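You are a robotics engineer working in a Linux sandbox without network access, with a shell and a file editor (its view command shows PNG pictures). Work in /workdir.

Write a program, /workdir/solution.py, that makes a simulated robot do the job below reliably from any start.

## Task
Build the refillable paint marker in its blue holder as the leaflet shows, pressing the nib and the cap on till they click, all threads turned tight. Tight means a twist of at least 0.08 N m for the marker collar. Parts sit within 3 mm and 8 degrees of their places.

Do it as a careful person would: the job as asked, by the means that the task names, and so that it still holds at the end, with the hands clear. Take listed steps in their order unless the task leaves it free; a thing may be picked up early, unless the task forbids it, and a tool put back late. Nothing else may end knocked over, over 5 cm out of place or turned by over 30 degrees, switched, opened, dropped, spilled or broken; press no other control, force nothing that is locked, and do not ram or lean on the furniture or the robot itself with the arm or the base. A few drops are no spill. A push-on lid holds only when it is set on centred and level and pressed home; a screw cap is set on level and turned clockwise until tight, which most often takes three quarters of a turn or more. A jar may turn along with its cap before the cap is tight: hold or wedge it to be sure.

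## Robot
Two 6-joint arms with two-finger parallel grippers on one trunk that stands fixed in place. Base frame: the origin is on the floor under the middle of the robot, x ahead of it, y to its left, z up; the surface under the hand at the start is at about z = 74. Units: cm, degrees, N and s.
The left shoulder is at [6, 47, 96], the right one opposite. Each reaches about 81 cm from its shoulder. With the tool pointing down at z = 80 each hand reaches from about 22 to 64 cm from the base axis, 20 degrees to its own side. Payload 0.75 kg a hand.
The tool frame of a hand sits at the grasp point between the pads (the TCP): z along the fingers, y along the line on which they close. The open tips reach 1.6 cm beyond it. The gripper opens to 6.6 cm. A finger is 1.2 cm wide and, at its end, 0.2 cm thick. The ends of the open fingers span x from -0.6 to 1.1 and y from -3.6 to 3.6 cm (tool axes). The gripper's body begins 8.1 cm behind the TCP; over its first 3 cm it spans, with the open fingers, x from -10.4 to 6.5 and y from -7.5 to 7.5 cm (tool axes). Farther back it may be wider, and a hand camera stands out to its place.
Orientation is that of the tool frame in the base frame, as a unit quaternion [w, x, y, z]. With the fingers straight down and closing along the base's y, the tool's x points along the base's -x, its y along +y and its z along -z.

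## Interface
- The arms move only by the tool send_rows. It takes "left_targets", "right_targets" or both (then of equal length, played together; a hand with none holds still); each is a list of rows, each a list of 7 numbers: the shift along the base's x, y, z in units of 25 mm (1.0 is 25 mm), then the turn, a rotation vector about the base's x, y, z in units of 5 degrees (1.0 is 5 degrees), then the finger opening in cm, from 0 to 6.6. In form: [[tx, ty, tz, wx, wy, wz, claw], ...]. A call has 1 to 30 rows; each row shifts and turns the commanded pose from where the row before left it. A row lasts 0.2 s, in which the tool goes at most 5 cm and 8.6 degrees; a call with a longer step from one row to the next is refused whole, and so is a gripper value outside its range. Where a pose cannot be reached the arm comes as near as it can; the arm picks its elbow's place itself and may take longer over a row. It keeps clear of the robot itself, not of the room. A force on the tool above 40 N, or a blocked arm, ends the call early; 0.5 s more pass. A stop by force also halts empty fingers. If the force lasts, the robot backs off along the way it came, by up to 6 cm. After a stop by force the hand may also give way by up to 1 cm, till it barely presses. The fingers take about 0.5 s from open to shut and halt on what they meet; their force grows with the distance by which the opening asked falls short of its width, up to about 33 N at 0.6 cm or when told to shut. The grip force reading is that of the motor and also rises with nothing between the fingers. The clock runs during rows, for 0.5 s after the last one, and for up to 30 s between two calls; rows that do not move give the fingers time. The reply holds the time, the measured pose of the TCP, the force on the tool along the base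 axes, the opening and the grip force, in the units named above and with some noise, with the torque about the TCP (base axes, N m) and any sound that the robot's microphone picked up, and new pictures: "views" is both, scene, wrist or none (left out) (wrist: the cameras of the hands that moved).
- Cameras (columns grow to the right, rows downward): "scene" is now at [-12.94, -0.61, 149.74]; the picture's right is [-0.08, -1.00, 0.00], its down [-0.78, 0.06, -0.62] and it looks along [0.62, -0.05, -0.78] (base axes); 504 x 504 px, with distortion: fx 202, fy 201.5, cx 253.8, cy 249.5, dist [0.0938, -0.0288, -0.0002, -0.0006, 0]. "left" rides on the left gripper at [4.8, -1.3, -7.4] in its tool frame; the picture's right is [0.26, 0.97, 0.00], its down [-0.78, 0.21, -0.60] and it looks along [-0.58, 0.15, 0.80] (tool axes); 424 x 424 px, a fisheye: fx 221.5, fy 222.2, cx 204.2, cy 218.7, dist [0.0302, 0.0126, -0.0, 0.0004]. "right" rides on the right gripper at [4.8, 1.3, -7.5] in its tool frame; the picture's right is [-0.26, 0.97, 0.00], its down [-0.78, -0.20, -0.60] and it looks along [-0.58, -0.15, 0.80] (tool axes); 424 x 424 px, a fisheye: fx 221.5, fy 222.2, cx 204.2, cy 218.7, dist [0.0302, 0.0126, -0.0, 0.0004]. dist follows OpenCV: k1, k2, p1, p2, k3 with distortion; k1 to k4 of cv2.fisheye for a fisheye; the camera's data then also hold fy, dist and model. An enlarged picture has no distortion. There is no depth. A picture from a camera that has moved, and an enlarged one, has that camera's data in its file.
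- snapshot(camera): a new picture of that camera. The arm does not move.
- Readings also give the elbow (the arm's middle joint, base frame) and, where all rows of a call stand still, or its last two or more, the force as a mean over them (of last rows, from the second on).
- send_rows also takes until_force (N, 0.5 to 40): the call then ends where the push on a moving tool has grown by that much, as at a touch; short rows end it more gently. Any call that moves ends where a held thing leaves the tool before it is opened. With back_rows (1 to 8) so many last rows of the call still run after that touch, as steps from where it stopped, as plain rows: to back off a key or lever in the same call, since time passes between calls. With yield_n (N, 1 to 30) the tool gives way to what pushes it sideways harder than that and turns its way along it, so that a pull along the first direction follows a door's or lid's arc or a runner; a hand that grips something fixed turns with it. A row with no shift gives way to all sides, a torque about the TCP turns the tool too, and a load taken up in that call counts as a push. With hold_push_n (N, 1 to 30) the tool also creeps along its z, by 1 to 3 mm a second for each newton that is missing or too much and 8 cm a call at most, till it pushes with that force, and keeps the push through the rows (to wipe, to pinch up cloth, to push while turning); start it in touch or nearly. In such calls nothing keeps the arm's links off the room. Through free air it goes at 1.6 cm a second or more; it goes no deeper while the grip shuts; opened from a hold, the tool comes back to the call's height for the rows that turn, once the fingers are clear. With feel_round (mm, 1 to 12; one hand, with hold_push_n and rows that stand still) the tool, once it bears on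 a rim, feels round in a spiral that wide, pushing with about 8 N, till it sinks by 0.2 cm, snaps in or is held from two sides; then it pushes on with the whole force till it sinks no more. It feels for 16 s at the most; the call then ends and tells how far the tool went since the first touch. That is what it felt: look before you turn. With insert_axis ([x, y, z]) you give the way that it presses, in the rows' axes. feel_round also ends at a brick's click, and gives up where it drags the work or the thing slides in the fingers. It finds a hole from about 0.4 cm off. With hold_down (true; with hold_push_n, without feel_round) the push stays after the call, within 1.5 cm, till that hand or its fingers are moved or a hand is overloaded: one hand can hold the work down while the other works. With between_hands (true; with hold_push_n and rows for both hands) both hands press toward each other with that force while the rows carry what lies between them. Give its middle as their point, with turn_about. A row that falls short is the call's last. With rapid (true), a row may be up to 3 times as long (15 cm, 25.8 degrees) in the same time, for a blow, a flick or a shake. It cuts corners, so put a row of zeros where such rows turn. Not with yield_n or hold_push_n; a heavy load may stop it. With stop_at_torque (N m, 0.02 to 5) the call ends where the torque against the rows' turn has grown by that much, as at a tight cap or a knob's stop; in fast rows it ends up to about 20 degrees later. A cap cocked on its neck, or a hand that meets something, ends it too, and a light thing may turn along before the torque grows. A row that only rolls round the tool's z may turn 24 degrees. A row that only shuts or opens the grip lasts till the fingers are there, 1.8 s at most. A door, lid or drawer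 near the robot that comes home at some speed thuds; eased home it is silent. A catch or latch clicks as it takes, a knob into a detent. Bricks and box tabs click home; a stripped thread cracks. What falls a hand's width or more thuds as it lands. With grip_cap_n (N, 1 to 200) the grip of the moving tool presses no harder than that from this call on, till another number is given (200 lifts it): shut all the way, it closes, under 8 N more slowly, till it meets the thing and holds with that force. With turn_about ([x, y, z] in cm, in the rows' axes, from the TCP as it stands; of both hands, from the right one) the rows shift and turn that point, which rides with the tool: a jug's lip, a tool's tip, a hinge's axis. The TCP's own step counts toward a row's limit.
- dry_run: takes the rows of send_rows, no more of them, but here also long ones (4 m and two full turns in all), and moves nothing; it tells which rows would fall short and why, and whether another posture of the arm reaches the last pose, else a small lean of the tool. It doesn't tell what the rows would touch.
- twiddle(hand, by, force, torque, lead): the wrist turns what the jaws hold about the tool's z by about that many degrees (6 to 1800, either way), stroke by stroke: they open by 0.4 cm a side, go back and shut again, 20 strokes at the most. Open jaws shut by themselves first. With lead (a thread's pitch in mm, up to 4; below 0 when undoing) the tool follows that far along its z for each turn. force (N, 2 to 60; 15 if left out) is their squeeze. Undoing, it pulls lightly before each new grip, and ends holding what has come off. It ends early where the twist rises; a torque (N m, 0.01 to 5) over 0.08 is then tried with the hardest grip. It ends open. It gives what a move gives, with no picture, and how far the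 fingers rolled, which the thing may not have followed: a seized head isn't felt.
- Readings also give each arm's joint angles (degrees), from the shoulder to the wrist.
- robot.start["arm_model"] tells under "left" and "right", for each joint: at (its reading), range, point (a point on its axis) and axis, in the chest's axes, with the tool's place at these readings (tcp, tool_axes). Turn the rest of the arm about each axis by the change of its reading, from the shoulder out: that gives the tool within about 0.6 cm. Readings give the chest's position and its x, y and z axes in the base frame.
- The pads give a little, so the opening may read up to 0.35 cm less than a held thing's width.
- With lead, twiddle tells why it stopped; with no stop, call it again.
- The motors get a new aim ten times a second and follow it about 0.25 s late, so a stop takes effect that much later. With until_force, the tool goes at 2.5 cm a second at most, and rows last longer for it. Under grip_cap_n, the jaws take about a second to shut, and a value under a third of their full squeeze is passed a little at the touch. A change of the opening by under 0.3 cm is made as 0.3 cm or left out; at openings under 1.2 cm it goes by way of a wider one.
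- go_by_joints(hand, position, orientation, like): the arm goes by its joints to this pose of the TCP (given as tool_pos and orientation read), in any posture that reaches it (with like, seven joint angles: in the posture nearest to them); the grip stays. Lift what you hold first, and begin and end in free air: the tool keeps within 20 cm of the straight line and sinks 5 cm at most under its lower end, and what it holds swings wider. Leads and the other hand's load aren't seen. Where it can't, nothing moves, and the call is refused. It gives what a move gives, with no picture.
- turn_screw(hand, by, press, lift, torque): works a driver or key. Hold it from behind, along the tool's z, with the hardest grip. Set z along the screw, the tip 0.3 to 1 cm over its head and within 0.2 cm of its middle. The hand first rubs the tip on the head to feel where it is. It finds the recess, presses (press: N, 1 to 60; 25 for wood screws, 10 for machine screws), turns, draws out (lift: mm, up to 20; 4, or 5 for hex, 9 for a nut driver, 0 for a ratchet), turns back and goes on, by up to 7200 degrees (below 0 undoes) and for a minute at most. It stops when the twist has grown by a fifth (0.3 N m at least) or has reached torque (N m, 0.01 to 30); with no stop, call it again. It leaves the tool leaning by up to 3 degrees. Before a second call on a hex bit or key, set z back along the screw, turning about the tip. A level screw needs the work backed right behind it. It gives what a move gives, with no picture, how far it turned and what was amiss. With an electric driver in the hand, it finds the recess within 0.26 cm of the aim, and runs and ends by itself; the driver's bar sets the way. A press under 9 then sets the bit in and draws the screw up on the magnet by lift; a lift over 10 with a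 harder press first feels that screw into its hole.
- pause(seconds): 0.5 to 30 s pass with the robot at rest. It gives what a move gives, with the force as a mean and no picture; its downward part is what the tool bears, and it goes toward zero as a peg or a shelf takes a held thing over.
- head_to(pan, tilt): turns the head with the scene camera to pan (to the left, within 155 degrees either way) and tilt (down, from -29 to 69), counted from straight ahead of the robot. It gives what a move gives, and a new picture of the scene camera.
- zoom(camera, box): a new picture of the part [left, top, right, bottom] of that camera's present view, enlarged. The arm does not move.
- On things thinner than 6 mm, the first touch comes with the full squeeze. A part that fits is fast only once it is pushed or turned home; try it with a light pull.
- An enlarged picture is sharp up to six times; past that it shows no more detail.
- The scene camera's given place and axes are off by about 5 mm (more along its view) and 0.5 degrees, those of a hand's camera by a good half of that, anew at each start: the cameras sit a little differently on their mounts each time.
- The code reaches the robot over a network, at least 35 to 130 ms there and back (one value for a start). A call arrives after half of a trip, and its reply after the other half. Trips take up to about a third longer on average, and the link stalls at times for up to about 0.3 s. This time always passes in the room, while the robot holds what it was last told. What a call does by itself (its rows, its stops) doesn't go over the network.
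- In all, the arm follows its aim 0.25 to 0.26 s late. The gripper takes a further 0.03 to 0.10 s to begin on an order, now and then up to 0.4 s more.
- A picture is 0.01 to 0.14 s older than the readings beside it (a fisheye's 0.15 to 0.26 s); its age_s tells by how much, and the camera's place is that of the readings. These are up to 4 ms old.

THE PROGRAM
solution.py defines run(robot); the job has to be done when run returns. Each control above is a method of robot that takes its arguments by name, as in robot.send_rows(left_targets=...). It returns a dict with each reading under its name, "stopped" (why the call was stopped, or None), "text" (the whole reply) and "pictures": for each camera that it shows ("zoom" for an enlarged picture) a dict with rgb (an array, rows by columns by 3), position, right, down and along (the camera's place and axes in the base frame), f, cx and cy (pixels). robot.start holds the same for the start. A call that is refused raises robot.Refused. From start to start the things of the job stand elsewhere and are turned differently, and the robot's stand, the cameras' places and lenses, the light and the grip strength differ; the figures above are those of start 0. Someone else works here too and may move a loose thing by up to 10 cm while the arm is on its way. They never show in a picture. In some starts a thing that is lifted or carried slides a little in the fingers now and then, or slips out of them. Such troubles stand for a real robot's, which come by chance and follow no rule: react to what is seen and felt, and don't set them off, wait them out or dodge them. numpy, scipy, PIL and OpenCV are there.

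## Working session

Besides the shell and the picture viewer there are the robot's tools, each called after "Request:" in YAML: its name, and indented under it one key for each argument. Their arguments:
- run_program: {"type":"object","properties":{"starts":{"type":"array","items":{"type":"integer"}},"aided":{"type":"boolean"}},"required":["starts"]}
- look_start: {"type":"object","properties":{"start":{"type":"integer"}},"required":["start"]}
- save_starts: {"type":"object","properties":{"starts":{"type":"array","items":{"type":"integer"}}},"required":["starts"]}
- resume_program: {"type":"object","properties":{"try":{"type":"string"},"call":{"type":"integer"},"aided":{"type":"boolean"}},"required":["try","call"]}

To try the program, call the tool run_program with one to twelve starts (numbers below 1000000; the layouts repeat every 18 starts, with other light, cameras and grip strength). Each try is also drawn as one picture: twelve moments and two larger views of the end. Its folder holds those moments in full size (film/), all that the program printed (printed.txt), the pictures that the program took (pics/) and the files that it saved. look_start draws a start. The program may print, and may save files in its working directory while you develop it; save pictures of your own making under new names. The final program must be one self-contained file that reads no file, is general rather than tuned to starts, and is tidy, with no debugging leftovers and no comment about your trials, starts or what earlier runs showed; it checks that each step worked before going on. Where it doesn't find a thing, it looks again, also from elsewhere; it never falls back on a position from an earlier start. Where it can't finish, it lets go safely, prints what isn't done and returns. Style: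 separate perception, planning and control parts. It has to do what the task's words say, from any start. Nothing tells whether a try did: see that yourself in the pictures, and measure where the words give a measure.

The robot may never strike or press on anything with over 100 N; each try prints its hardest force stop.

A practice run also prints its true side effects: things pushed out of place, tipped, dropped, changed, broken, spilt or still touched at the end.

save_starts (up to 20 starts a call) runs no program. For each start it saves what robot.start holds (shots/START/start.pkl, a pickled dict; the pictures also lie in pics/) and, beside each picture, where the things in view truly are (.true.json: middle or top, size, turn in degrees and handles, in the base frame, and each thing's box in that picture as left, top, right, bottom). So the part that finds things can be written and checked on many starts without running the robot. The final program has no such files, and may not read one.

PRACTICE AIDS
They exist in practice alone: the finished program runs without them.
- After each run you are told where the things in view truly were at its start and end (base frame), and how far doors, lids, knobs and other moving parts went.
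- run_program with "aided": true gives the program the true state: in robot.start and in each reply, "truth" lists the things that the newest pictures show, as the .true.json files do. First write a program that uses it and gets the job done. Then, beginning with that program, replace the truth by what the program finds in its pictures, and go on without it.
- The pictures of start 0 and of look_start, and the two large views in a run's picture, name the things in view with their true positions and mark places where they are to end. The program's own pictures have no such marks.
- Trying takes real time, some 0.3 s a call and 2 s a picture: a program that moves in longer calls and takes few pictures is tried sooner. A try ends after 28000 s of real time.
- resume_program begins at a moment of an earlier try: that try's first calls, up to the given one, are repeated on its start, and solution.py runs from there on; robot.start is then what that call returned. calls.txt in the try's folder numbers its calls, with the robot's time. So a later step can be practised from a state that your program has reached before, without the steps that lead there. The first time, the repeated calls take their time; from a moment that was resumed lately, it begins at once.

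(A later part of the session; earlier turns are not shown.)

```bash
cd /workdir && wc -l src/* && cat build.py
```

```text
   119 src/00_geometry.py
   384 src/10_models.py
   227 src/20_perception.py
   248 src/25_survey.py
   115 src/27_closeup.py
   275 src/30_planning.py
   231 src/40_control.py
   509 src/50_job.py
  2108 total
import sys,glob,re
text=''.join(open(f).read() for f in sorted(glob.glob('/workdir/src/*.py')))
open('/workdir/dev/prod.py','w').write(text)
if len(sys.argv)>1: text+='\n'+open('/workdir/dev/overlay.py').read()+'\n'+''.join(open(f).read() for f in sys.argv[1:] if f!='dev')
else: text=''.join(l for l in text.splitlines(True) if not l.rstrip().endswith('# dev'))
open('/workdir/solution.py','w').write(text)
```

```bash
cd /workdir && cat src/50_job.py
```

```text
# ======================================================================
# The job
# ======================================================================

TABLE_HEIGHT = 74.0
SEARCH_ORDER = [CAP, BARREL, RING, VALVE, COLLAR, NIB, BALL]


class Bench:
    """Both arms and what they know of the table: moving about in it and looking."""

    def __init__(self, robot):
        self.robot = robot
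        self.arms = {side: Arm(robot, side) for side in ('left', 'right')}
        self.scene = self.lens = self.wood = None

    @property
    def linkages(self):
        return {side: arm.links for side, arm in self.arms.items()}

    @property
    def surcharges(self):
        return {side: 0.5 * arm.parked + 0.7 * (arm.wood is None) for side, arm in self.arms.items()}

    def go(self, arm, tool, opening=None):
        """Rises clear of the things, crosses over and comes straight down to a pose."""
        heights, load, arm.parked = HeightMap(self.scene), arm.load_points(), False
        rise = 1.5 - heights.headroom(arm.pose, max(arm.width, opening or 0), load)
        if rise > 0.4:
            arm.slide(shifted(arm.pose, UP * rise), 0.7, free=False)
        arm.opening = opening or arm.opening
        above = max(1.5 - heights.headroom(tool, max(arm.width, arm.opening), load), 0)
        arm.follow(transit(arm.links, heights, arm.joints, arm.links.joints(shifted(tool, UP * above)),
                           max(arm.width, arm.opening), load), rest=2)
        arm.take_bearings()
        if above > 0.3:
            arm.slide(tool, 0.7, rest=2)

    def park(self, arm):
        tool = pose_of([25, np.sign(arm.links.shoulder[1]) * 45, 105], rot_y(175))
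        if self.scene is None:
            arm.follow([arm.links.joints(tool)])
        elif not arm.parked:
            self.go(arm, tool)
        arm.parked = True

    def use(self, side):
        """An arm, ready for work: the other one is out of its way, and it knows how its readings err."""
        for other in set(self.arms) - {side}:
            self.park(self.arms[other])
        arm, seen = self.arms[side], 0
        for swing, back in ((0, 0), (40, 0), (-40, 0), (0, 8), (30, 12), (-30, 12)) if arm.wood is None else ():
            toward = heading(azimuth(arm.links.shoulder - self.scene.holder[:3, 3]))
            tools = (plan_view(arm.links, HeightMap(self.scene), arm.mount, self.scene.holder[:3, 3] + toward * (back + more), swing)[0]
                     for more in (0, 6, 12, 18))
            self.go(arm, next((tool for tool in tools if tool is not None), arm.pose), WIDE_OPEN)
            view, located = self.locate(arm, lost=seen == 0)
            seen += located
            if seen == 3:
                arm.wood = wood_colour(view, self.scene.board)
                break
        if arm.wood is None:
            raise Setback(f'the {side} camera does not find the board')
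        return arm

    def locate(self, arm, lost=False):
        """Takes a wide picture and learns from it where the hand truly is."""
        view = arm.look()
        fit = locate_hand(view, arm.pose, self.scene, arm.hiders() + self.scene.loose_bodies(), lost)
        log('loc', arm.side, fit.match, twist_between(arm.pose, fit.pose), fit.doubt)  # dev
        if fit.match > 0.5:
            arm.links.learn(arm.joints, fit.pose, fit.doubt)
        view.pose = arm.pose @ arm.mount
        if fit.match < 0.6: draw(view, [self.scene.fixtures()], 'loc', arm.hiders())  # dev
        return view, fit.match > 0.5

    def tiles(self, board):
        """Enlarged pictures of the board and of the table on both sides of it."""
        half = self.lens.focal[0] * 0.21
        middles = np.clip(self.lens.project(apply(board, [[0, y, 0] for y in (0, 26, -26)])), half, self.lens.size - half)
        return [View(self.robot.zoom(camera='scene', box=np.r_[middle - half, middle + half].tolist())['pictures']['zoom'],
                     self.lens.pose) for middle in middles]

    def find_board(self):
        """Sets up the scene from the head's camera, which is turned if it doesn't show the board well."""
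        for pan in (None, 0, 20, -20):
            reply = self.robot.snapshot(camera='scene') if pan is None else self.robot.head_to(pan=pan, tilt=52)
            self.lens = View(reply['pictures']['scene'])
            rough = rough_holder(self.lens, TABLE_HEIGHT)
            tiles = self.tiles(rough)
            fit, correction = fit_board([self.lens] + tiles, rough)
            log('board', fit.match, fit.pose[:3, 3])  # dev
            if fit.match > 0.35:
                for view in [self.lens] + tiles:
                    view.pose = correction @ view.pose
                self.wood = wood_colour(self.lens, fit.pose)
                self.scene = Scene(fit.pose, fit.pose, find_leaflet(self.lens, fit.pose))
                self.scene.loose[BALL] = fit.pose @ raised(STANDS[-1][1], PEDESTAL_SEAT)
                return tiles
        raise Setback('the holder is not in sight')

    def survey(self):
        """Parks the arms and looks where the holder and the loose parts are. Hidden ones keep their last places."""
        for arm in self.arms.values():
            self.park(arm)
        tiles = self.find_board() if self.scene is None else self.tiles(self.scene.board)
        scene = self.scene
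        scene.holder = follow_holder(tiles[0], scene)
        self.note_parts([Search(tile, self.wood, scene) for tile in tiles], SEARCH_ORDER)
        draw(tiles[0], [scene.fixtures(), scene.loose_bodies()], 'survey')  # dev

    def note_parts(self, searches, parts):
        for part in parts:
            if part not in self.scene.fitted:
                fit = find_part(part, searches, self.scene.loose.get(part))
                log('  found', part.name, fit.match, None if fit.pose is None else (part.middle(fit.pose), fit.pose[:3, 2]))  # dev
                if fit.pose is not None:
                    self.scene.loose[part] = right_way_up(part, fit.pose)

    def search_closely(self):
        """Looks over the table with the hands' cameras till no part is missing."""
        for x, y in ((3, 9), (3, -9), (-13, 9), (-13, -9), (3, 27), (3, -27), (-13, 27), (-13, -27)):
            missing = [part for part in SEARCH_ORDER if part not in self.scene.loose and part not in self.scene.fitted]
            if not missing:
                return
            target = apply(self.scene.board, [x, y, 0])
            with suppress(Setback):
                arm = self.view_from_above(target)
                views = [self.locate(arm)[0], arm.look_at(target[None], 12.0)]
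                self.note_parts([Search(view, arm.wood, self.scene, arm.hiders()) for view in views], missing)

    def view_from_above(self, target):
        """Brings the arm that suits best to where its camera sees round a point; gives that arm."""
        def planned(arm):
            return plan_view(arm.links, HeightMap(self.scene), arm.mount, target)

        arm = self.use(min(self.arms, key=lambda side: planned(self.arms[side])[1] + self.surcharges[side]))
        tool = planned(arm)[0]
        if tool is None:
            raise Setback('no hand gets a view there')
        self.go(arm, tool, WIDE_OPEN)
        return arm

    def look_at_marker(self, arm, but=None):
        """Close views of the marker's top and of what the hand holds over it, and the marker's pose in them."""
        scene = self.scene

        def column(low, high):
            return apply(raised(scene.holder, scene.top), grid_points((-1.9, 1.9, 2), (-1.9, 1.9, 2), (low, high, 2)))

        views = [arm.look_at(np.r_[column(-4.5, 0), apply(arm.pose, arm.load_points())], 0.3)]
        if arm.load is BARREL:
            views.append(arm.look_at(column(-1, 3.5)))
        hiders = arm.hiders() + (placed(but.solids, raised(scene.holder, scene.fitted[but])) if but else [])
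        fit = sight_marker(views, scene, hiders, but)
        log('marker', fit.match, twist_between(raised(scene.holder, scene.top), raised(fit.pose, scene.top)), fit.doubt)  # dev
        if fit.match < 0.3:
            draw(views[0], [carried(scene.marker(but), fit.pose)], 'nomarker', hiders)  # dev
            raise Setback('the marker is not where it was')
        return views, fit.pose

    def check_load(self, arm, views, hiders=()):
        """Sees how the load now sits in the fingers."""
        part = arm.load
        dump('held ' + part.name, views, arm.pose, part, arm.hold, arm.width, list(hiders))  # dev
        fit = sight_held(views, arm.pose, part, arm.hold, arm.hiders(with_load=False) + list(hiders))
        log('held', part.name, fit.match, arm.width, twist_between(arm.hold, inverse(arm.pose) @ fit.pose), fit.doubt)  # dev
        if not arm.holding:
            raise Setback(f'the {part.name} has slipped out')
        if fit.match > 0.3:
            arm.hold = inverse(arm.pose) @ fit.pose
        return fit.match > 0.3

    def check_fitted(self, arm, part):
        """Sees how high a part sits in the marker; gives its pose."""
        (view,), marker = self.look_at_marker(arm, part)
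        if part is not COLLAR or part.rest == self.scene.fitted[part]: dump('fitted ' + part.name, view, self.scene, marker, part, arm.pose, arm.width)  # dev
        fit = sight_fitted(view, self.scene, marker, part, arm.hiders())
        foot = apply(inverse(marker), fit.pose[:3, 3])
        log('fitted', part.name, fit.match, foot, angle_between(fit.pose[:3, 2], UP), 'truth', truth(self, part))  # dev
        draw(view, [placed(part.solids, fit.pose), carried(self.scene.marker(part), marker)], 'fitted ' + part.name, arm.hiders())  # dev
        if fit.match < 0.3:
            del self.scene.fitted[part]
            raise Setback(f'the {part.name} is not on the marker')
        self.scene.fitted[part] = foot[2]
        return marker, fit.pose


class Job(Bench):
    """The steps of the leaflet."""
    ROUNDS = 6
    TWIST = 0.13
    AIMING_OFF = 0.08 * np.array([(0, 0), (0, 0), (1, 0), (-1, 0), (0, 1), (0, -1), (2, 0), (-2, 0), (0, 0)])

    def __init__(self, robot):
        super().__init__(robot)
        self.done, self.doubted = [], set()
        self.troubles = (Setback, robot.Refused, ValueError)

    def build(self):
        for part in PARTS[len(self.done):]:
            for attempt in range(self.ROUNDS):
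                try:
                    self.add(part)
                    break
                except self.troubles:
                    log('SETBACK', part.name, __import__('traceback').format_exc()[-600:] if not isinstance(sys.exception(), Setback) else sys.exception())  # dev
                    self.free_hands()
                    if attempt == self.ROUNDS - 1:
                        raise
            self.done.append(part)
            log('DONE', part.name, self.robot.n); save(self.robot, part.name.split()[-1], self)  # dev

    def add(self, part):
        """Gets a part onto the marker, unless it is there already, and makes it fast."""
        if self.scene is None or part not in self.scene.fitted:
            self.survey()
            if part not in self.scene.loose or part is BARREL:
                self.search_closely()
            if part in self.scene.loose:
                arm = self.fetch(part)
                self.insert(arm, part)
            else:
                arm = self.view_from_above(apply(self.scene.holder, UP * self.scene.top))
                self.scene.fitted[part] = part.rest
            if part is BALL:
                self.check_ball(arm)
                return
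            self.check_fitted(arm, part)
        if part is COLLAR:
            self.screw(part)
        elif part in (NIB, CAP) or self.scene.fitted[part] > part.seat + 0.2:
            self.press(part)
        self.scene.fitted[part] = part.seat

    def free_hands(self):
        """Puts down what is held, opens the fingers and parks the arms."""
        for arm in self.arms.values():
            for _ in range(3):
                try:
                    if arm.holding:
                        self.set_down(arm)
                    arm.load = None
                    if not arm.parked:
                        arm.grip(max(arm.opening, arm.width + 0.9))
                    self.park(arm)
                    break
                except self.troubles:
                    log('SETBACK freeing', __import__('traceback').format_exc())  # dev
                    continue

    # ---- getting a part into the hand

    def fetch(self, part):
        """Gives an arm that holds the part in a way that suits the marker."""
        for _ in range(7):
            if part not in self.scene.loose:
                raise Setback(f'the {part.name} is not in sight')
            leg = plan_leg(self.scene, self.linkages, part, self.surcharges)
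            if leg is None:
                del self.scene.loose[part]
                raise Setback(f'the {part.name} is out of reach')
            log('LEG', part.name, leg.side, leg.cost, 'lean', angle_between(-leg.tool[:3, 2], self.scene.loose[part][:3, 2]), None if leg.goal is None else (leg.goal[:3, 3], leg.goal[:3, 2]))  # dev
            arm = self.use(leg.side)
            tool = self.approach(arm, part, leg.tool)
            if tool is not None:
                self.close_on(arm, part, tool, part.squeeze)
                pose = self.scene.loose.pop(part)
                arm.load, arm.hold = part, centred(part, inverse(arm.pose) @ pose)
                if leg.goal is None:
                    return arm
                self.set_down(arm, leg.goal)
        raise Setback(f'the {part.name} could not be taken')

    def approach(self, arm, part, tool):
        """Looks closely at a loose part from above the planned grasp. Gives that grasp corrected, if it still suits."""
        scene, pose = self.scene, self.scene.loose[part]
        above, opening = overlap(part, pose, tool) + 3, opening_for(part) + 1.2
        above += max(1.2 - HeightMap(scene).headroom(shifted(tool, UP * above), opening), 0)
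        self.go(arm, shifted(tool, UP * above), opening)
        wide, _ = self.locate(arm)
        view = arm.look_at(apply(pose, part.hull), 1.0)
        dump('loose ' + part.name, view, arm.wood, scene, part, arm.pose, arm.width)  # dev
        fit = sight_loose(view, arm.wood, scene, part, arm.hiders())
        log('loose', part.name, fit.match, part.middle(fit.pose) - part.middle(pose), fit.pose[:3, 2], 'above floor', apply(fit.pose, part.hull)[:, 2].min() - scene.floor(part.middle(fit.pose)))  # dev
        draw(view, [placed(part.solids, fit.pose)], 'loose ' + part.name, arm.hiders())  # dev
        if fit.match < (0.3 if part is BALL or part in self.doubted else 0.42):
            self.doubted.add(part)
            del scene.loose[part]
            self.note_parts([Search(wide, arm.wood, scene, arm.hiders())], [part])
            return None
        scene.loose[part] = found = right_way_up(part, fit.pose)
        about = apply(pose, UP * part.grips[0][0])
        better = shifted(turned(tool, aligning(pose[:3, 2], found[:3, 2]), about), apply(found, UP * part.grips[0][0]) - about)
        before, after = hand_cost(arm.links, HeightMap(scene, part), np.array([tool, shifted(better, UP * 0.15)]),
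                                  opening_for(part), 3.0)
        if angle_between(pose[:3, 2], found[:3, 2]) > 15 or after > min(before + 10, 40):
            return None
        self.hover(arm, part, found, better)
        view = arm.look_at(apply(found, part.hull), 0.5)
        dump('still ' + part.name, view, arm.wood, scene, part, arm.pose, arm.width)  # dev
        return better if still_there(view, scene, part, arm.hiders()) else None

    @staticmethod
    def hover(arm, part, pose, tool):
        """Lowers the open fingers toward a grasp, till they are just over the part."""
        above, arm.opening = overlap(part, pose, tool) + 0.6, opening_for(part)
        if arm.pose[2, 3] > tool[2, 3] + above:
            arm.slide(shifted(tool, UP * (above + 0.2)), 0.7)
            arm.settle(shifted(tool, UP * above), 0.15, 0.4, TIP, 3)

    @staticmethod
    def close_on(arm, part, tool, squeeze):
        """Lowers the open fingers round a part and shuts them."""
        if arm.pose[2, 3] > tool[2, 3] + 0.4:
            arm.slide(tool, 0.4)
        for higher in (0, 0.1, 0.2, 0.3):
            arm.settle(shifted(tool, UP * higher), 0.1, 0.08, TIP, 4)
            log('  at grasp', twist_between(tool, arm.pose))  # dev
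            arm.grip(0, squeeze)
            log('  width', arm.width, arm.reply[arm.side + '_gripper_force'])  # dev
            excess = arm.width - part.width
            if -0.55 < excess < 0.2:
                return
            arm.grip(opening_for(part))
            if excess < 0:
                break
        raise Setback(f'the fingers missed the {part.name}')

    def set_down(self, arm, goal=None):
        """Puts the load down on the board."""
        part = arm.load
        for height in (3.0, 1.2):
            goal = plan_setting_down(self.scene, arm.links, part, arm.hold, goal)
            if goal is None:
                raise Setback(f'there is no room for the {part.name}')
            self.go(arm, shifted(goal, UP * height) @ inverse(arm.hold))
            if height == 3.0:
                self.locate(arm)
                view = arm.look_at(apply(arm.pose, arm.load_points()), 0.8)
                self.check_load(arm, [view])
                draw(view, [placed(part.solids, arm.pose @ arm.hold)], 'setdown ' + part.name, arm.hiders(False))  # dev
        tool, middle = goal @ inverse(arm.hold), part.middle(arm.hold)
        arm.settle(shifted(tool, UP * 0.5), 0.3, 0.15, middle, 3)
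        arm.slide(shifted(tool, -UP * 0.1), 0.15, free=False)
        self.scene.loose[part], arm.load = arm.pose @ arm.hold, None
        log('  set down', twist_between(goal, arm.pose @ arm.hold), arm.reply[arm.side + '_wrist_force'])  # dev
        arm.grip(opening_for(part))

    # ---- setting a part into the marker

    def insert(self, arm, part):
        """Sets the load into the marker, lets go and rises to where the camera sees it."""
        scene = self.scene
        for hand in self.arms.values():
            hand.clicked = False
        turn = plan_seating(scene, arm.links, part, arm.hold)
        if turn is None:
            raise Setback(f'the hold on the {part.name} does not suit the marker')

        def tool_at(marker, height):
            return marker @ pose_of(UP * height, rot_z(turn)) @ inverse(arm.hold)

        self.go(arm, tool_at(scene.holder, scene.top + 1.6))
        self.locate(arm)
        for aside in self.AIMING_OFF:
            views, marker = self.look_at_marker(arm)
            before = arm.hold
            seen = self.check_load(arm, views)
            draw(views[-1], [placed(part.solids, arm.pose @ arm.hold), carried(scene.marker(), marker)], 'hover ' + part.name, arm.hiders(False))  # dev
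            if not seen:
                raise Setback(f'the {part.name} sits askew in the fingers')
            steady = angle_between(before[:3, 2], arm.hold[:3, 2]) < 8 or part is BALL
            aimed = shifted(marker, rot_z(azimuth(arm.pose[:3, 0])) @ np.r_[aside, 0])
            if steady and self.enter(arm, part, aimed, tool_at):
                scene.fitted[part], arm.load = part.rest, None
                arm.grip(part.width + 0.8)
                self.withdraw(arm)
                return
            arm.slide(shifted(arm.pose, UP * (apply(marker, UP * (scene.top + 1.2)) - (arm.pose @ arm.hold)[:3, 3])[2]), 0.4, free=False)
            arm.slide(tool_at(marker, scene.top + 1.2), 0.4, rest=2)
        raise Setback(f'the {part.name} does not go in')

    def enter(self, arm, part, marker, tool_at):
        """Lowers the load through the marker's mouths; tells whether it is in far enough to be let go."""
        foot, low = arm.hold[:3, 3], release_height(part)

        def place():
            return apply(inverse(marker), (arm.pose @ arm.hold)[:3, 3])

        arm.settle(tool_at(marker, self.scene.top + 0.5), 0.15, 0.2, foot, 3)
        if part is BALL:
            arm.settle(tool_at(marker, low), 0.1, 0.1, foot)
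            log('  ball at', place())  # dev
            return np.hypot(*place()[:2]) < 0.25 and arm.holding
        for mouth in part.mouths:
            arm.settle(tool_at(marker, mouth + 0.45), 0.2, 0.15, foot, 3)
            arm.line_up(foot, apply(marker, UP * mouth), 0.05)
            before = place()  # dev
            arm.dip(foot, apply(marker, UP * (mouth - 0.5))[2])
            log('  enter', before, '->', place(), 'IN' if place()[2] < mouth - 0.18 else 'RIM', arm.reply[arm.side + '_wrist_force'])  # dev
            if place()[2] > mouth - 0.18:
                return False
        guided = shifted(marker, marker[:3, :2] @ np.clip(place()[:2], -0.12, 0.12))
        stalls = 0
        while place()[2] > low + 0.12 and stalls < 2:
            before = place()[2]
            arm.slide(tool_at(guided, max(before - 0.6, low) - 0.15 * stalls), 0.15, free=False)
            log('  down', place(), arm.reply[arm.side + '_wrist_force'])  # dev
            stalls += place()[2] > before - 0.1
        view = arm.look_at(apply(arm.pose, arm.load_points()), 0.5)
        self.check_load(arm, [view], carried(self.scene.marker(), marker))
        log('  down seen', place())  # dev
        draw(view, [placed(part.solids, arm.pose @ arm.hold), carried(self.scene.marker(), marker)], 'down ' + part.name, arm.hiders(False))  # dev
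        return place()[2] < (part.rest + part.mouths[-1]) / 2 + 0.15

    def withdraw(self, arm):
        """Raises the open fingers to just over the marker."""
        tip = apply(arm.pose, TIP)
        arm.slide(shifted(arm.pose, UP * (apply(self.scene.holder, UP * (self.scene.top + 1.8)) - tip)[2]), 0.5, free=False, rest=2)

    def check_ball(self, arm):
        """Looks down the barrel for the ball."""
        mouth = apply(self.scene.holder, UP * self.scene.top)
        for height in (12, 9, 16):
            tool = plan_bore_view(arm.links, HeightMap(self.scene), arm.mount, mouth + UP * height)
            if tool is not None:
                self.go(arm, tool, WIDE_OPEN)
                arm.settle(tool, 0.15, 0.5, arm.mount[:3, 3], 3)
                view = arm.look_at(mouth[None], 1.2)
                dump('bore', view, self.scene.holder, arm.wood); draw(view, [], 'bore', gamma=0.4)  # dev
                log('ball truth', truth(self, BALL))  # dev
                if ball_in_bore(view, arm.wood, mouth):
                    return
        del self.scene.fitted[BALL]
        raise Setback('the ball is not in the barrel')

    # ---- making a part fast

    def come_over(self, part, sweeps=(0,)):
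        """Brings an arm over a part on the marker. Gives the arm, its grasp and the angle that it can turn it by."""
        scene = self.scene
        plan = plan_clasp(scene, self.linkages, part, self.surcharges, sweeps)
        if plan is None:
            raise Setback(f'the {part.name} on the marker is out of reach')
        arm, tool = self.use(plan[0]), shifted(plan[1], scene.holder[:3, 3])
        self.go(arm, shifted(tool, UP * (scene.top + 1.8 + scene.holder[2, 3] - apply(tool, TIP)[2])),
                opening_for(part))
        self.locate(arm)
        log('CLASP', part.name, plan[0], angle_between(-plan[1][:3, 2], UP), plan[2])  # dev
        return arm, plan[1], plan[2]

    def press(self, part):
        """Presses a part home. The nib and the cap are pressed till they click, or bear far more than that takes."""
        arm, grasp, _ = self.come_over(part)
        snaps = part in (NIB, CAP)
        fast = not snaps
        for _ in range(5):
            _, pose = self.check_fitted(arm, part)
            over = self.scene.fitted[part] - part.seat
            if fast and over < 0.35:
                return
            tool = shifted(grasp, pose[:3, 3])
            self.hover(arm, part, pose, tool)
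            self.close_on(arm, part, tool, 200 if snaps else part.squeeze)
            borne = arm.press(apply(inverse(grasp), UP * part.grips[0][0]), 30 if snaps else 8, max(over, 0) + 0.4)
            arm.grip(opening_for(part))
            self.withdraw(arm)
            fast = borne or not snaps or any(hand.clicked for hand in self.arms.values())
        raise Setback(f'the {part.name} does not go home')

    def screw(self, part):
        """Turns the collar, stroke by stroke, till it is down and has twice withstood more than the twist that is asked.

        The squeeze is such that the fingers would slip before the loose holder turns along."""
        arm, grasp, sweep = self.come_over(part, (4, 6, 9, 12))
        stops = beyond = 0
        for _ in range(int(2400 / sweep)):
            _, pose = self.check_fitted(arm, part)
            down = self.scene.fitted[part] < part.seat + 0.2
            if stops >= 2:
                self.withdraw(arm)
                if down:
                    return
                break
            centre, tool = pose[:3, 3], shifted(grasp, pose[:3, 3])
            self.hover(arm, part, pose, tool)
            self.close_on(arm, part, tool, 20 if beyond < 400 else 200)
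            met = arm.wind(shifted(tool, -UP * 0.03), centre, sweep, THREAD_PITCH * sweep / 360 * (not down), self.TWIST)
            stops, beyond = stops + 1 if met else 0, beyond + sweep * down
            arm.grip(opening_for(part))
            angle = wrapped(-twist_between(tool, arm.pose)[5] - sweep / 2) + sweep / 2
            log('  stroke', met, angle)  # dev
            arm.follow([arm.links.joints(turned(tool, rot_z(-a), centre))
                        for a in np.linspace(angle, 0, int(abs(angle) / 7) + 2)[1:]], rest=2)
        raise Setback(f'the {part.name} does not get tight')


def run(robot):
    robot = Proxy(robot)  # dev
    job = Job(robot)
    try:
        job.build()
    except job.troubles as trouble:
        print(f"Not done: {', '.join(part.name for part in PARTS if part not in job.done)} ({trouble}).")
    job.free_hands()
    report(job)  # dev
```

```bash
cd /workdir && cat src/00_geometry.py src/30_planning.py
```

```text
"""Builds the refillable paint marker in its holder.

Parts of this file: geometry, models, perception, planning, control, the job.
Units are cm, degrees, N and s. A pose is a 4 x 4 matrix.
"""
from contextlib import suppress
from dataclasses import dataclass, field
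from functools import cache

import cv2
import numpy as np
from scipy.optimize import least_squares
from scipy.spatial import ConvexHull
from scipy.spatial.transform import Rotation

# ======================================================================
# Geometry
# ======================================================================

UP = np.array([0.0, 0.0, 1.0])


def unit(v):
    v = np.asarray(v, float)
    return v / (np.linalg.norm(v, axis=-1, keepdims=True) + 1e-12)


def axis_rotation(angle, i, j):
    """The turn that takes axis i toward axis j; an array of angles gives an array of matrices."""
    angle = np.radians(angle)
    matrix = np.zeros(np.shape(angle) + (3, 3)) + np.eye(3)
    matrix[..., i, i] = matrix[..., j, j] = np.cos(angle)
    matrix[..., j, i], matrix[..., i, j] = np.sin(angle), -np.sin(angle)
    return matrix


def rot_x(angle):
    return axis_rotation(angle, 1, 2)


def rot_y(angle):
    return axis_rotation(angle, 2, 0)


def rot_z(angle):
    return axis_rotation(angle, 0, 1)


def from_rotvec(vector):
    return cv2.Rodrigues(np.radians(np.asarray(vector, float)))[0]


def to_rotvec(matrix):
    return np.degrees(Rotation.from_matrix(matrix).as_rotvec())


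def pose_of(position=(0, 0, 0), rotation=np.eye(3)):
    pose = np.zeros(np.broadcast_shapes(np.shape(position)[:-1], np.shape(rotation)[:-2]) + (4, 4))
    pose[..., :3, :3], pose[..., :3, 3], pose[..., 3, 3] = rotation, position, 1
    return pose


def inverse(pose):
    return np.linalg.inv(pose)


def apply(pose, points):
    return np.asarray(points, float) @ pose[:3, :3].T + pose[:3, 3]


def shifted(pose, shift):
    return pose_of(pose[..., :3, 3] + shift, pose[..., :3, :3])


def turned(pose, rotation, about):
    return pose_of(about - rotation @ about, rotation) @ pose


def moved(pose, twist, about):
    """The pose turned about a point and shifted; the twist is the shift followed by the rotation vector."""
    return shifted(turned(pose, from_rotvec(twist[3:]), about), twist[:3])


def twist_between(start, end):
    return np.r_[end[:3, 3] - start[:3, 3], to_rotvec(end[:3, :3] @ start[:3, :3].T)]


def raised(pose, height):
    """The pose moved along its own z."""
    return shifted(pose, pose[..., :3, 2] * height)


def angle_between(a, b):
    return float(np.degrees(np.arccos(np.clip(unit(a) @ unit(b), -1, 1))))


def aligning(a, b):
    """The smallest rotation that takes direction a to direction b."""
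    return from_rotvec(unit(np.cross(a, b)) * angle_between(a, b))


def azimuth(v):
    return np.degrees(np.arctan2(v[..., 1], v[..., 0]))


def heading(angle):
    return rot_z(angle)[..., 0]


def wrapped(angle, period=360.0):
    return (angle + period / 2) % period - period / 2


def flat_distance(a, b):
    return float(np.hypot(a[0] - b[0], a[1] - b[1]))


def grid_points(*spans):
    return np.stack(np.meshgrid(*(np.linspace(*span) for span in spans)), axis=-1).reshape(-1, len(spans))


# ======================================================================
# Planning
# ======================================================================

class HeightMap:
    """The height of everything on the table but one part: exact, and widened by a close and by a wide margin."""
    CELL, CORNER, SIZE = 0.2, np.array([0.0, -80.0]), (500, 800)

    def __init__(self, scene, but=None):
        x, y = np.meshgrid(*(c + self.CELL * np.arange(n) for c, n in zip(self.CORNER, self.SIZE)), indexing='ij')
        points = np.stack([x, y, np.full(x.shape, scene.table)], axis=-1)
        heights = np.where(x < PLATE_EDGE, PLATE_TOP, scene.floor(points)).astype(np.float32)
        if scene.leaflet is not None:
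            back, along = (points - scene.leaflet[:3, 3]) @ heading(azimuth(scene.leaflet[:3, 2])), \
                apply(inverse(scene.leaflet), points)[..., 1]
            rise = np.clip((back + 0.5) / np.tan(np.radians(LEAFLET_LEAN)), 0, LEAFLET_LENGTH * scene.leaflet[2, 2])
            heights = np.maximum(heights, scene.table + rise * (np.abs(along) < LEAFLET_WIDTH / 2 + 0.5), dtype=np.float32)
        for solid, pose in carried(STANDS, scene.board) + carried(scene.marker(but), scene.holder) + scene.loose_bodies(but):
            skin = apply(pose, solid.shell)
            np.maximum.at(heights, self.cells(skin), skin[:, 2])
        self.exact, self.close, self.wide = (cv2.dilate(heights, cv2.getStructuringElement(cv2.MORPH_ELLIPSE, (size, size)))
                                             for size in (1, 3, 13))

    def cells(self, points):
        cells = np.clip(np.round((points[..., :2] - self.CORNER) / self.CELL).astype(int), 0, np.array(self.SIZE) - 1)
        return cells[..., 0], cells[..., 1]

    def clearance(self, tools, points, layer):
        """For each tool pose, the least height of the points above one layer of the map."""
        at = points @ np.swapaxes(tools[..., :3, :3], -1, -2) + tools[..., None, :3, 3]
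        return (at[..., 2] - layer[self.cells(at)]).min(axis=-1)

    def headroom(self, tools, opening, load=np.zeros((0, 3))):
        """How far the hand, with the points of its load, is above all that comes within the wide margin."""
        return np.minimum(self.clearance(tools, np.r_[finger_points(opening), load], self.wide),
                          self.clearance(tools, PALM_POINTS, self.wide) - 0.5)


@cache
def finger_points(opening, slimmer=0.0):
    """Points on the skin of both fingers, whose edges may be drawn in a little."""
    corners = finger(1, opening).corners
    corners[:, 0] -= slimmer * np.sign(corners[:, 0] - PAD_X)
    found = [grid_points((-2.1, 2.8, 5), (opening / 2 + 0.4, opening / 2 + 3.0, 3), (-7.0, -4.5, 3))]
    for t in (0, 0.08, 0.18, 0.3, 0.45, 0.62, 0.8, 1):
        a, b, c, d = corners[:4] + t * (corners[4:] - corners[:4])
        found += [np.linspace(p, q, 2 + int(np.linalg.norm(p - q) / (0.5 + t)), endpoint=False)
                  for p, q in ((a, b), (b, d), (d, c), (c, a))]
    return np.concatenate(found + [points * [1, -1, 1] for points in found])


# The gripper's rail, the bracket on one side of it, the camera on the other, and the wrist.
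PALM_POINTS = np.r_[grid_points((-3.0, 3.0, 4), (-7.5, 7.5, 8), (-11.1, -8.1, 2)),
                    grid_points((-10.5, -4.5, 4), (-2.6, 2.6, 3), (-13.0, -8.3, 3)),
                    grid_points((4.5, 6.5, 2), (-2.5, 2.5, 3), (-9.0, -6.6, 2)),
                    grid_points((-3.3, 3.3, 3), (-3.3, 3.3, 3), (-16.0, -13.5, 2)),
                    grid_points((-5.0, 5.0, 4), (-5.0, 5.0, 4), (-25.0, -19.0, 2))]
LEANS, SPINS, CANTS = np.arange(-130, 131, 10.0), np.arange(0, 360, 10.0), np.array([0, -10, 10])
WIDE_OPEN = 6.6


def opening_for(part):
    return part.width + 1.1


def strain(q):
    """A cost for postures near the limits of the joints or a straight elbow or wrist; infinite beyond them."""
    shoulder, elbow, roll, pitch, twist = np.moveaxis(q[..., 1:], -1, 0)
    allowed = (shoulder < 67) & (elbow > 27) & (elbow < 165) & (pitch > 14) & (pitch < 118) \
        & (np.abs(roll) < 160) & (np.abs(twist) < 165)
    cost = (np.maximum(55 - elbow, 0) / 18) ** 2 + (np.maximum(35 - pitch, 0) / 15) ** 2 \
        + (roll / 130) ** 2 + (twist / 130) ** 2
    return np.where(allowed, cost, np.inf)


def grasp_pose(grip, lean, spin, cant):
    """The tool in the frame of the part. It leans from the part's axis toward the direction spin, and cants across it."""
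    rotation = rot_z(spin) @ rot_x(cant) @ rot_y(180 - lean)
    return pose_of(UP * grip[0] - rotation @ np.array([PAD_X + grip[2], 0, FINGERTIP - grip[1]]), rotation)


def grasps_of(part, cant=0):
    """The tool's poses in the frame of a part, by hold and by spin; and the lean of each hold."""
    holds = [(grip, lean) for grip in part.grips for lean in LEANS]
    return np.array([grasp_pose(grip, lean, SPINS, cant) for grip, lean in holds]), np.array([lean for _, lean in holds])


def grasp_frame(pose):
    """The pose turned about its axis so that, if it lies, its x points down."""
    axis = pose[:3, 2]
    return pose_of(pose[:3, 3], rot_z(azimuth(axis) if abs(axis[2]) < 0.95 else 0) @ rot_y(
        angle_between(axis, UP) if abs(axis[2]) < 0.95 else 90 - 90 * np.sign(axis[2])))


def hand_cost(links, heights, tools, opening, lift):
    """What it costs to have the tool at these poses and to raise it from there; infinite where it can't be."""
    able = (np.abs(tools[..., 2, 1]) < 0.4) & (tools[..., 2, 2] < -0.2)
    cost = np.full(able.shape, np.inf)
    cost[able] = np.maximum(*(strain(links.joints(shifted(tools[able], UP * up))) for up in (0, lift))) \
        + (tools[able, 2, 1] / 0.15) ** 2
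    able = np.isfinite(cost)
    tools = tools[able]
    for fine, fingers, finger_layer, palm_layer, above in (
            (np.inf, finger_points(opening, 0.25), heights.exact, heights.exact, 0.1),
            (12.0, finger_points(opening), heights.exact, heights.close, 0.3),
            (6.0, finger_points(opening), heights.close, heights.wide, 0.5),
            (1.0, finger_points(opening + 0.8), heights.close, heights.wide, 2.5)):
        cost[able] += np.where((heights.clearance(tools, fingers, finger_layer) < 0.05)
                               | (heights.clearance(tools, PALM_POINTS, palm_layer) < above), fine, 0)
    return cost


def overlap(part, pose, tool):
    """How far the fingertips are below the top of a part."""
    return apply(pose, part.hull)[:, 2].max() - apply(tool, TIP)[2]


def lean_cost(lean):
    """A slight lean shows the camera best how a part meets the marker."""
    return np.where((lean > -1) & (lean < 71), np.maximum(np.abs(lean - 21) - 5, 0) ** 2 / 400, np.inf)


def release_height(part):
    return part.rest + (0.35 if part is VALVE else 0.2)


def seating_cost(links, heights, scene, part, tools):
    """The cost of tool poses, given in the frame of the part, for setting that part into the marker."""
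    low = release_height(part)
    return hand_cost(links, heights, raised(scene.holder, low) @ tools, part.width + 0.8, scene.top + 2.5 - low)


def staging_poses(scene, heights, part):
    """Poses in which a part can be put down on the board with room round it, and the risk of each."""
    places = apply(scene.board, grid_points((-14, 4, 10), (-18, 18, 19), (0, 0, 1)))
    radii = np.array([1.5, 2.5, 3.5, 4.5, 5.5, 7.0])
    round_them = places[:, None, None] + radii[:, None, None] * heading(np.arange(0, 360, 20.0))
    free = np.cumprod((heights.wide[heights.cells(round_them)] < places[0, 2] + 0.3).all(axis=2), axis=1).sum(axis=1)
    free *= heights.wide[heights.cells(places)] < places[0, 2] + 0.3
    chosen = []
    for k in np.argsort(-free + 0.02 * np.linalg.norm(places - scene.holder[:3, 3], axis=1)):
        if free[k] and len(chosen) < 8 and all(flat_distance(places[k], places[j]) > 5.9 for j in chosen):
            chosen.append(k)
    found = []
    for k in chosen:
        found.append((part.resting(np.eye(3), places[k]), 0.0 if part.stands_well else 5.0))
        for direction in np.arange(0, 360, 30.0) if part is not BALL else ():
            span = places[k] + np.outer(np.linspace(-0.5, 0.5, 9) * part.height, heading(direction))
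            if scene.on_board(span).all() and heights.wide[heights.cells(span)].max() < places[0, 2] + 0.3:
                found.append((part.resting(lying(direction), places[k]), 0.5))
    return np.array([pose for pose, _ in found]), np.array([risk for _, risk in found])


@dataclass
class Leg:
    """One arm takes a part with the tool at this pose and brings it to the goal or, without one, to the marker."""
    side: str
    tool: np.ndarray
    goal: np.ndarray
    cost: float


def plan_leg(scene, linkages, part, surcharge):
    """The first leg of the cheapest way of a loose part to the marker, or None.

    On that way it may be put down twice, to be taken in another hold or by the other hand."""
    regrasp = 3.0
    heights, (grasps, leans), sides = HeightMap(scene, part), grasps_of(part), list(linkages)

    takes = np.concatenate([grasps_of(part, cant)[0] for cant in CANTS], axis=1)
    dislike = 0.15 * (np.arange(len(leans)) >= len(LEANS)) + (leans < 0)

    def costs(pose, tools=grasps):
        return np.array([hand_cost(links, heights, grasp_frame(pose) @ tools, opening_for(part), 5.0)
                         for links in linkages.values()]) + dislike[:, None]

    fees = np.array([surcharge[side] for side in sides])[:, None]
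    taking = costs(scene.loose[part], takes) + np.repeat(np.abs(CANTS), len(SPINS)) * (0.1 + 0.3 * part.height)
    seating = np.array([seating_cost(links, heights, scene, part, grasps) for links in linkages.values()])
    seating = seating.reshape(len(sides), -1, 6, 6).min(axis=2).max(axis=2) if part is BARREL else seating.min(axis=2)
    seating = seating + lean_cost(leans) + fees
    start, goals = taking.min(axis=2), [None]
    total = (start + seating)[None]
    if total.min() > regrasp + 2:
        stages, risks = staging_poses(scene, heights, part)
        table = np.array([costs(pose).min(axis=2) for pose in stages]).reshape(-1, *start.shape)
        to_go = (table + seating).min(axis=(1, 2)) + regrasp + risks
        onward = (table[:, None] + table + fees).min(axis=(2, 3)) + to_go
        to_go = np.minimum(to_go, onward.min(axis=1, initial=np.inf) + regrasp + risks)
        total, goals = np.r_[total, start + table + fees + to_go[:, None, None]], goals + list(stages)
    goal, side, hold = np.unravel_index(total.argmin(), total.shape)
    if np.isfinite(total.min()):
        tool = grasp_frame(scene.loose[part]) @ takes[hold, taking[side, hold].argmin()]
        return Leg(sides[side], tool, goals[goal], total.min())
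    return None


def plan_seating(scene, links, part, hold):
    """The turn about the marker's axis at which a held part is best set in, or None."""
    turns = np.arange(0, 360, 60.0 if part is BARREL else 10.0)
    cost = seating_cost(links, HeightMap(scene, part), scene, part, pose_of(rotation=rot_z(turns)) @ inverse(hold))
    return turns[cost.argmin()] if np.isfinite(cost.min()) else None


def plan_setting_down(scene, links, part, hold, goal=None):
    """The pose in which a held part is best put down, at the goal if that can be; or None."""
    heights = HeightMap(scene, part)
    for poses, risks in ([([goal], [0.0])] if goal is not None else []) + [staging_poses(scene, heights, part)]:
        places = [np.r_[part.middle(pose)[:2], scene.board[2, 3]] for pose in poses]
        options = np.array([[part.resting(pose[:3, :3] @ rot_z(turn), place) for turn in SPINS]
                            for pose, place in zip(poses, places)]).reshape(-1, 4, 4)
        cost = hand_cost(links, heights, options @ inverse(hold), opening_for(part), 5.0) + np.repeat(risks, len(SPINS))
        if np.isfinite(cost).any():
            return options[cost.argmin()]
    return None


def plan_clasp(scene, linkages, part, surcharge, sweeps=(0,)):
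    """How a part on the marker is best held, to be turned through one of the sweeps (in steps of spin).

    Gives the arm, the tool's pose in the frame of the part at the start of the sweep, and its angle."""
    heights, (grasps, leans) = HeightMap(scene, part), grasps_of(part)
    tools = pose_of(scene.holder[:3, 3] + UP * part.seat) @ grasps
    best = (np.inf, None)
    for side, links in linkages.items():
        cost = hand_cost(links, heights, tools, opening_for(part), 7.0) + surcharge[side] \
            + (lean_cost(leans) + (leans / 20) ** 2 / 2 + 0.3 * (np.arange(len(leans)) >= len(LEANS)))[:, None]
        twist = links.joints(tools)[..., 5]
        for sweep in sweeps:
            unbroken = np.abs(np.roll(twist, sweep, axis=1) - twist) < 10 * sweep + 90
            worst = np.max([np.roll(cost, k, axis=1) for k in range(sweep + 1)], axis=0) + 30 / (sweep + 1)
            worst[~unbroken] = np.inf
            if worst.min() < best[0]:
                best = (worst.min(), (side, grasps[np.unravel_index(worst.argmin(), worst.shape)], 10.0 * sweep))
    return best[1]


def plan_view(links, heights, mount, target, swing=0.0):
    """A pose of the tool, swung from the arm's own direction, from which its camera sees round a point; or None."""
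    outward = azimuth(target - links.shoulder)
    yaw, tilt, distance = grid_points((-60, 60, 9), (0, 40, 5), (21, 36, 4)).T
    rotations = rot_z(outward + yaw) @ rot_y(180 - tilt)
    tools = pose_of(target - rotations @ unit([-0.35, 0, 1]) * distance[:, None] - rotations @ mount[:3, 3], rotations)
    cost = strain(links.joints(tools)) + distance / 6 + np.abs(tilt - 12) / 25 + np.abs(yaw - swing) / 12
    cost[(heights.headroom(tools, WIDE_OPEN) < 3) | (tools[:, 2, 3] < target[2] + 12)] = np.inf
    return (tools[cost.argmin()], cost.min()) if np.isfinite(cost.min()) else (None, np.inf)


def plan_bore_view(links, heights, mount, eye):
    """A pose of the tool that has its camera at the eye, with what lies straight below in the picture; or None."""
    yaw, tilt, spin = grid_points((-40, 40, 5), (0, 40, 9), (-150, 150, 11)).T
    rotations = rot_z(azimuth(eye - links.shoulder) + yaw) @ rot_y(180 - tilt) @ rot_z(spin)
    tools = pose_of(eye - rotations @ mount[:3, 3], rotations)
    down = -rotations[:, 2]
    cost = strain(links.joints(tools)) + (spin / 150) ** 2
    cost[(down @ mount[:3, 2] < 0.7) | (down[:, 0] < -0.3) | (heights.headroom(tools, WIDE_OPEN) < 1.5)] = np.inf
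    return tools[cost.argmin()] if np.isfinite(cost.min()) else None


def transit(links, heights, start, end, opening, load):
    """Joint goals from one posture to another, with the arm raised and drawn in as far as the things ask."""
    t = np.linspace(0, 1, 41)[:, None]
    hump = np.minimum(np.minimum(t, 1 - t) * 5, 1)
    best = (-np.inf, None)
    for rise, fold in ((0, 0), (3, 0), (6, 0), (10, 0), (12, 10), (15, 0), (20, 18), (22, 5), (30, 25), (40, 35)):
        way = start + (end - start) * np.clip(t * 1.4 - 0.2, 0, 1) + hump * np.array([0, -rise, fold, 0, 0, 0])
        room = heights.headroom(links.pose(way), opening, load)
        needed = np.minimum(2.0, np.where(t[:, 0] < 0.5, room[0], room[-1]) - 0.3 + 3 * hump[:, 0])
        if (room - needed).min() > best[0]:
            best = ((room - needed).min(), way[[6, 8, 32, 34, 40]] if rise else way[-1:])
        if best[0] >= 0:
            break
    return best[1]
```

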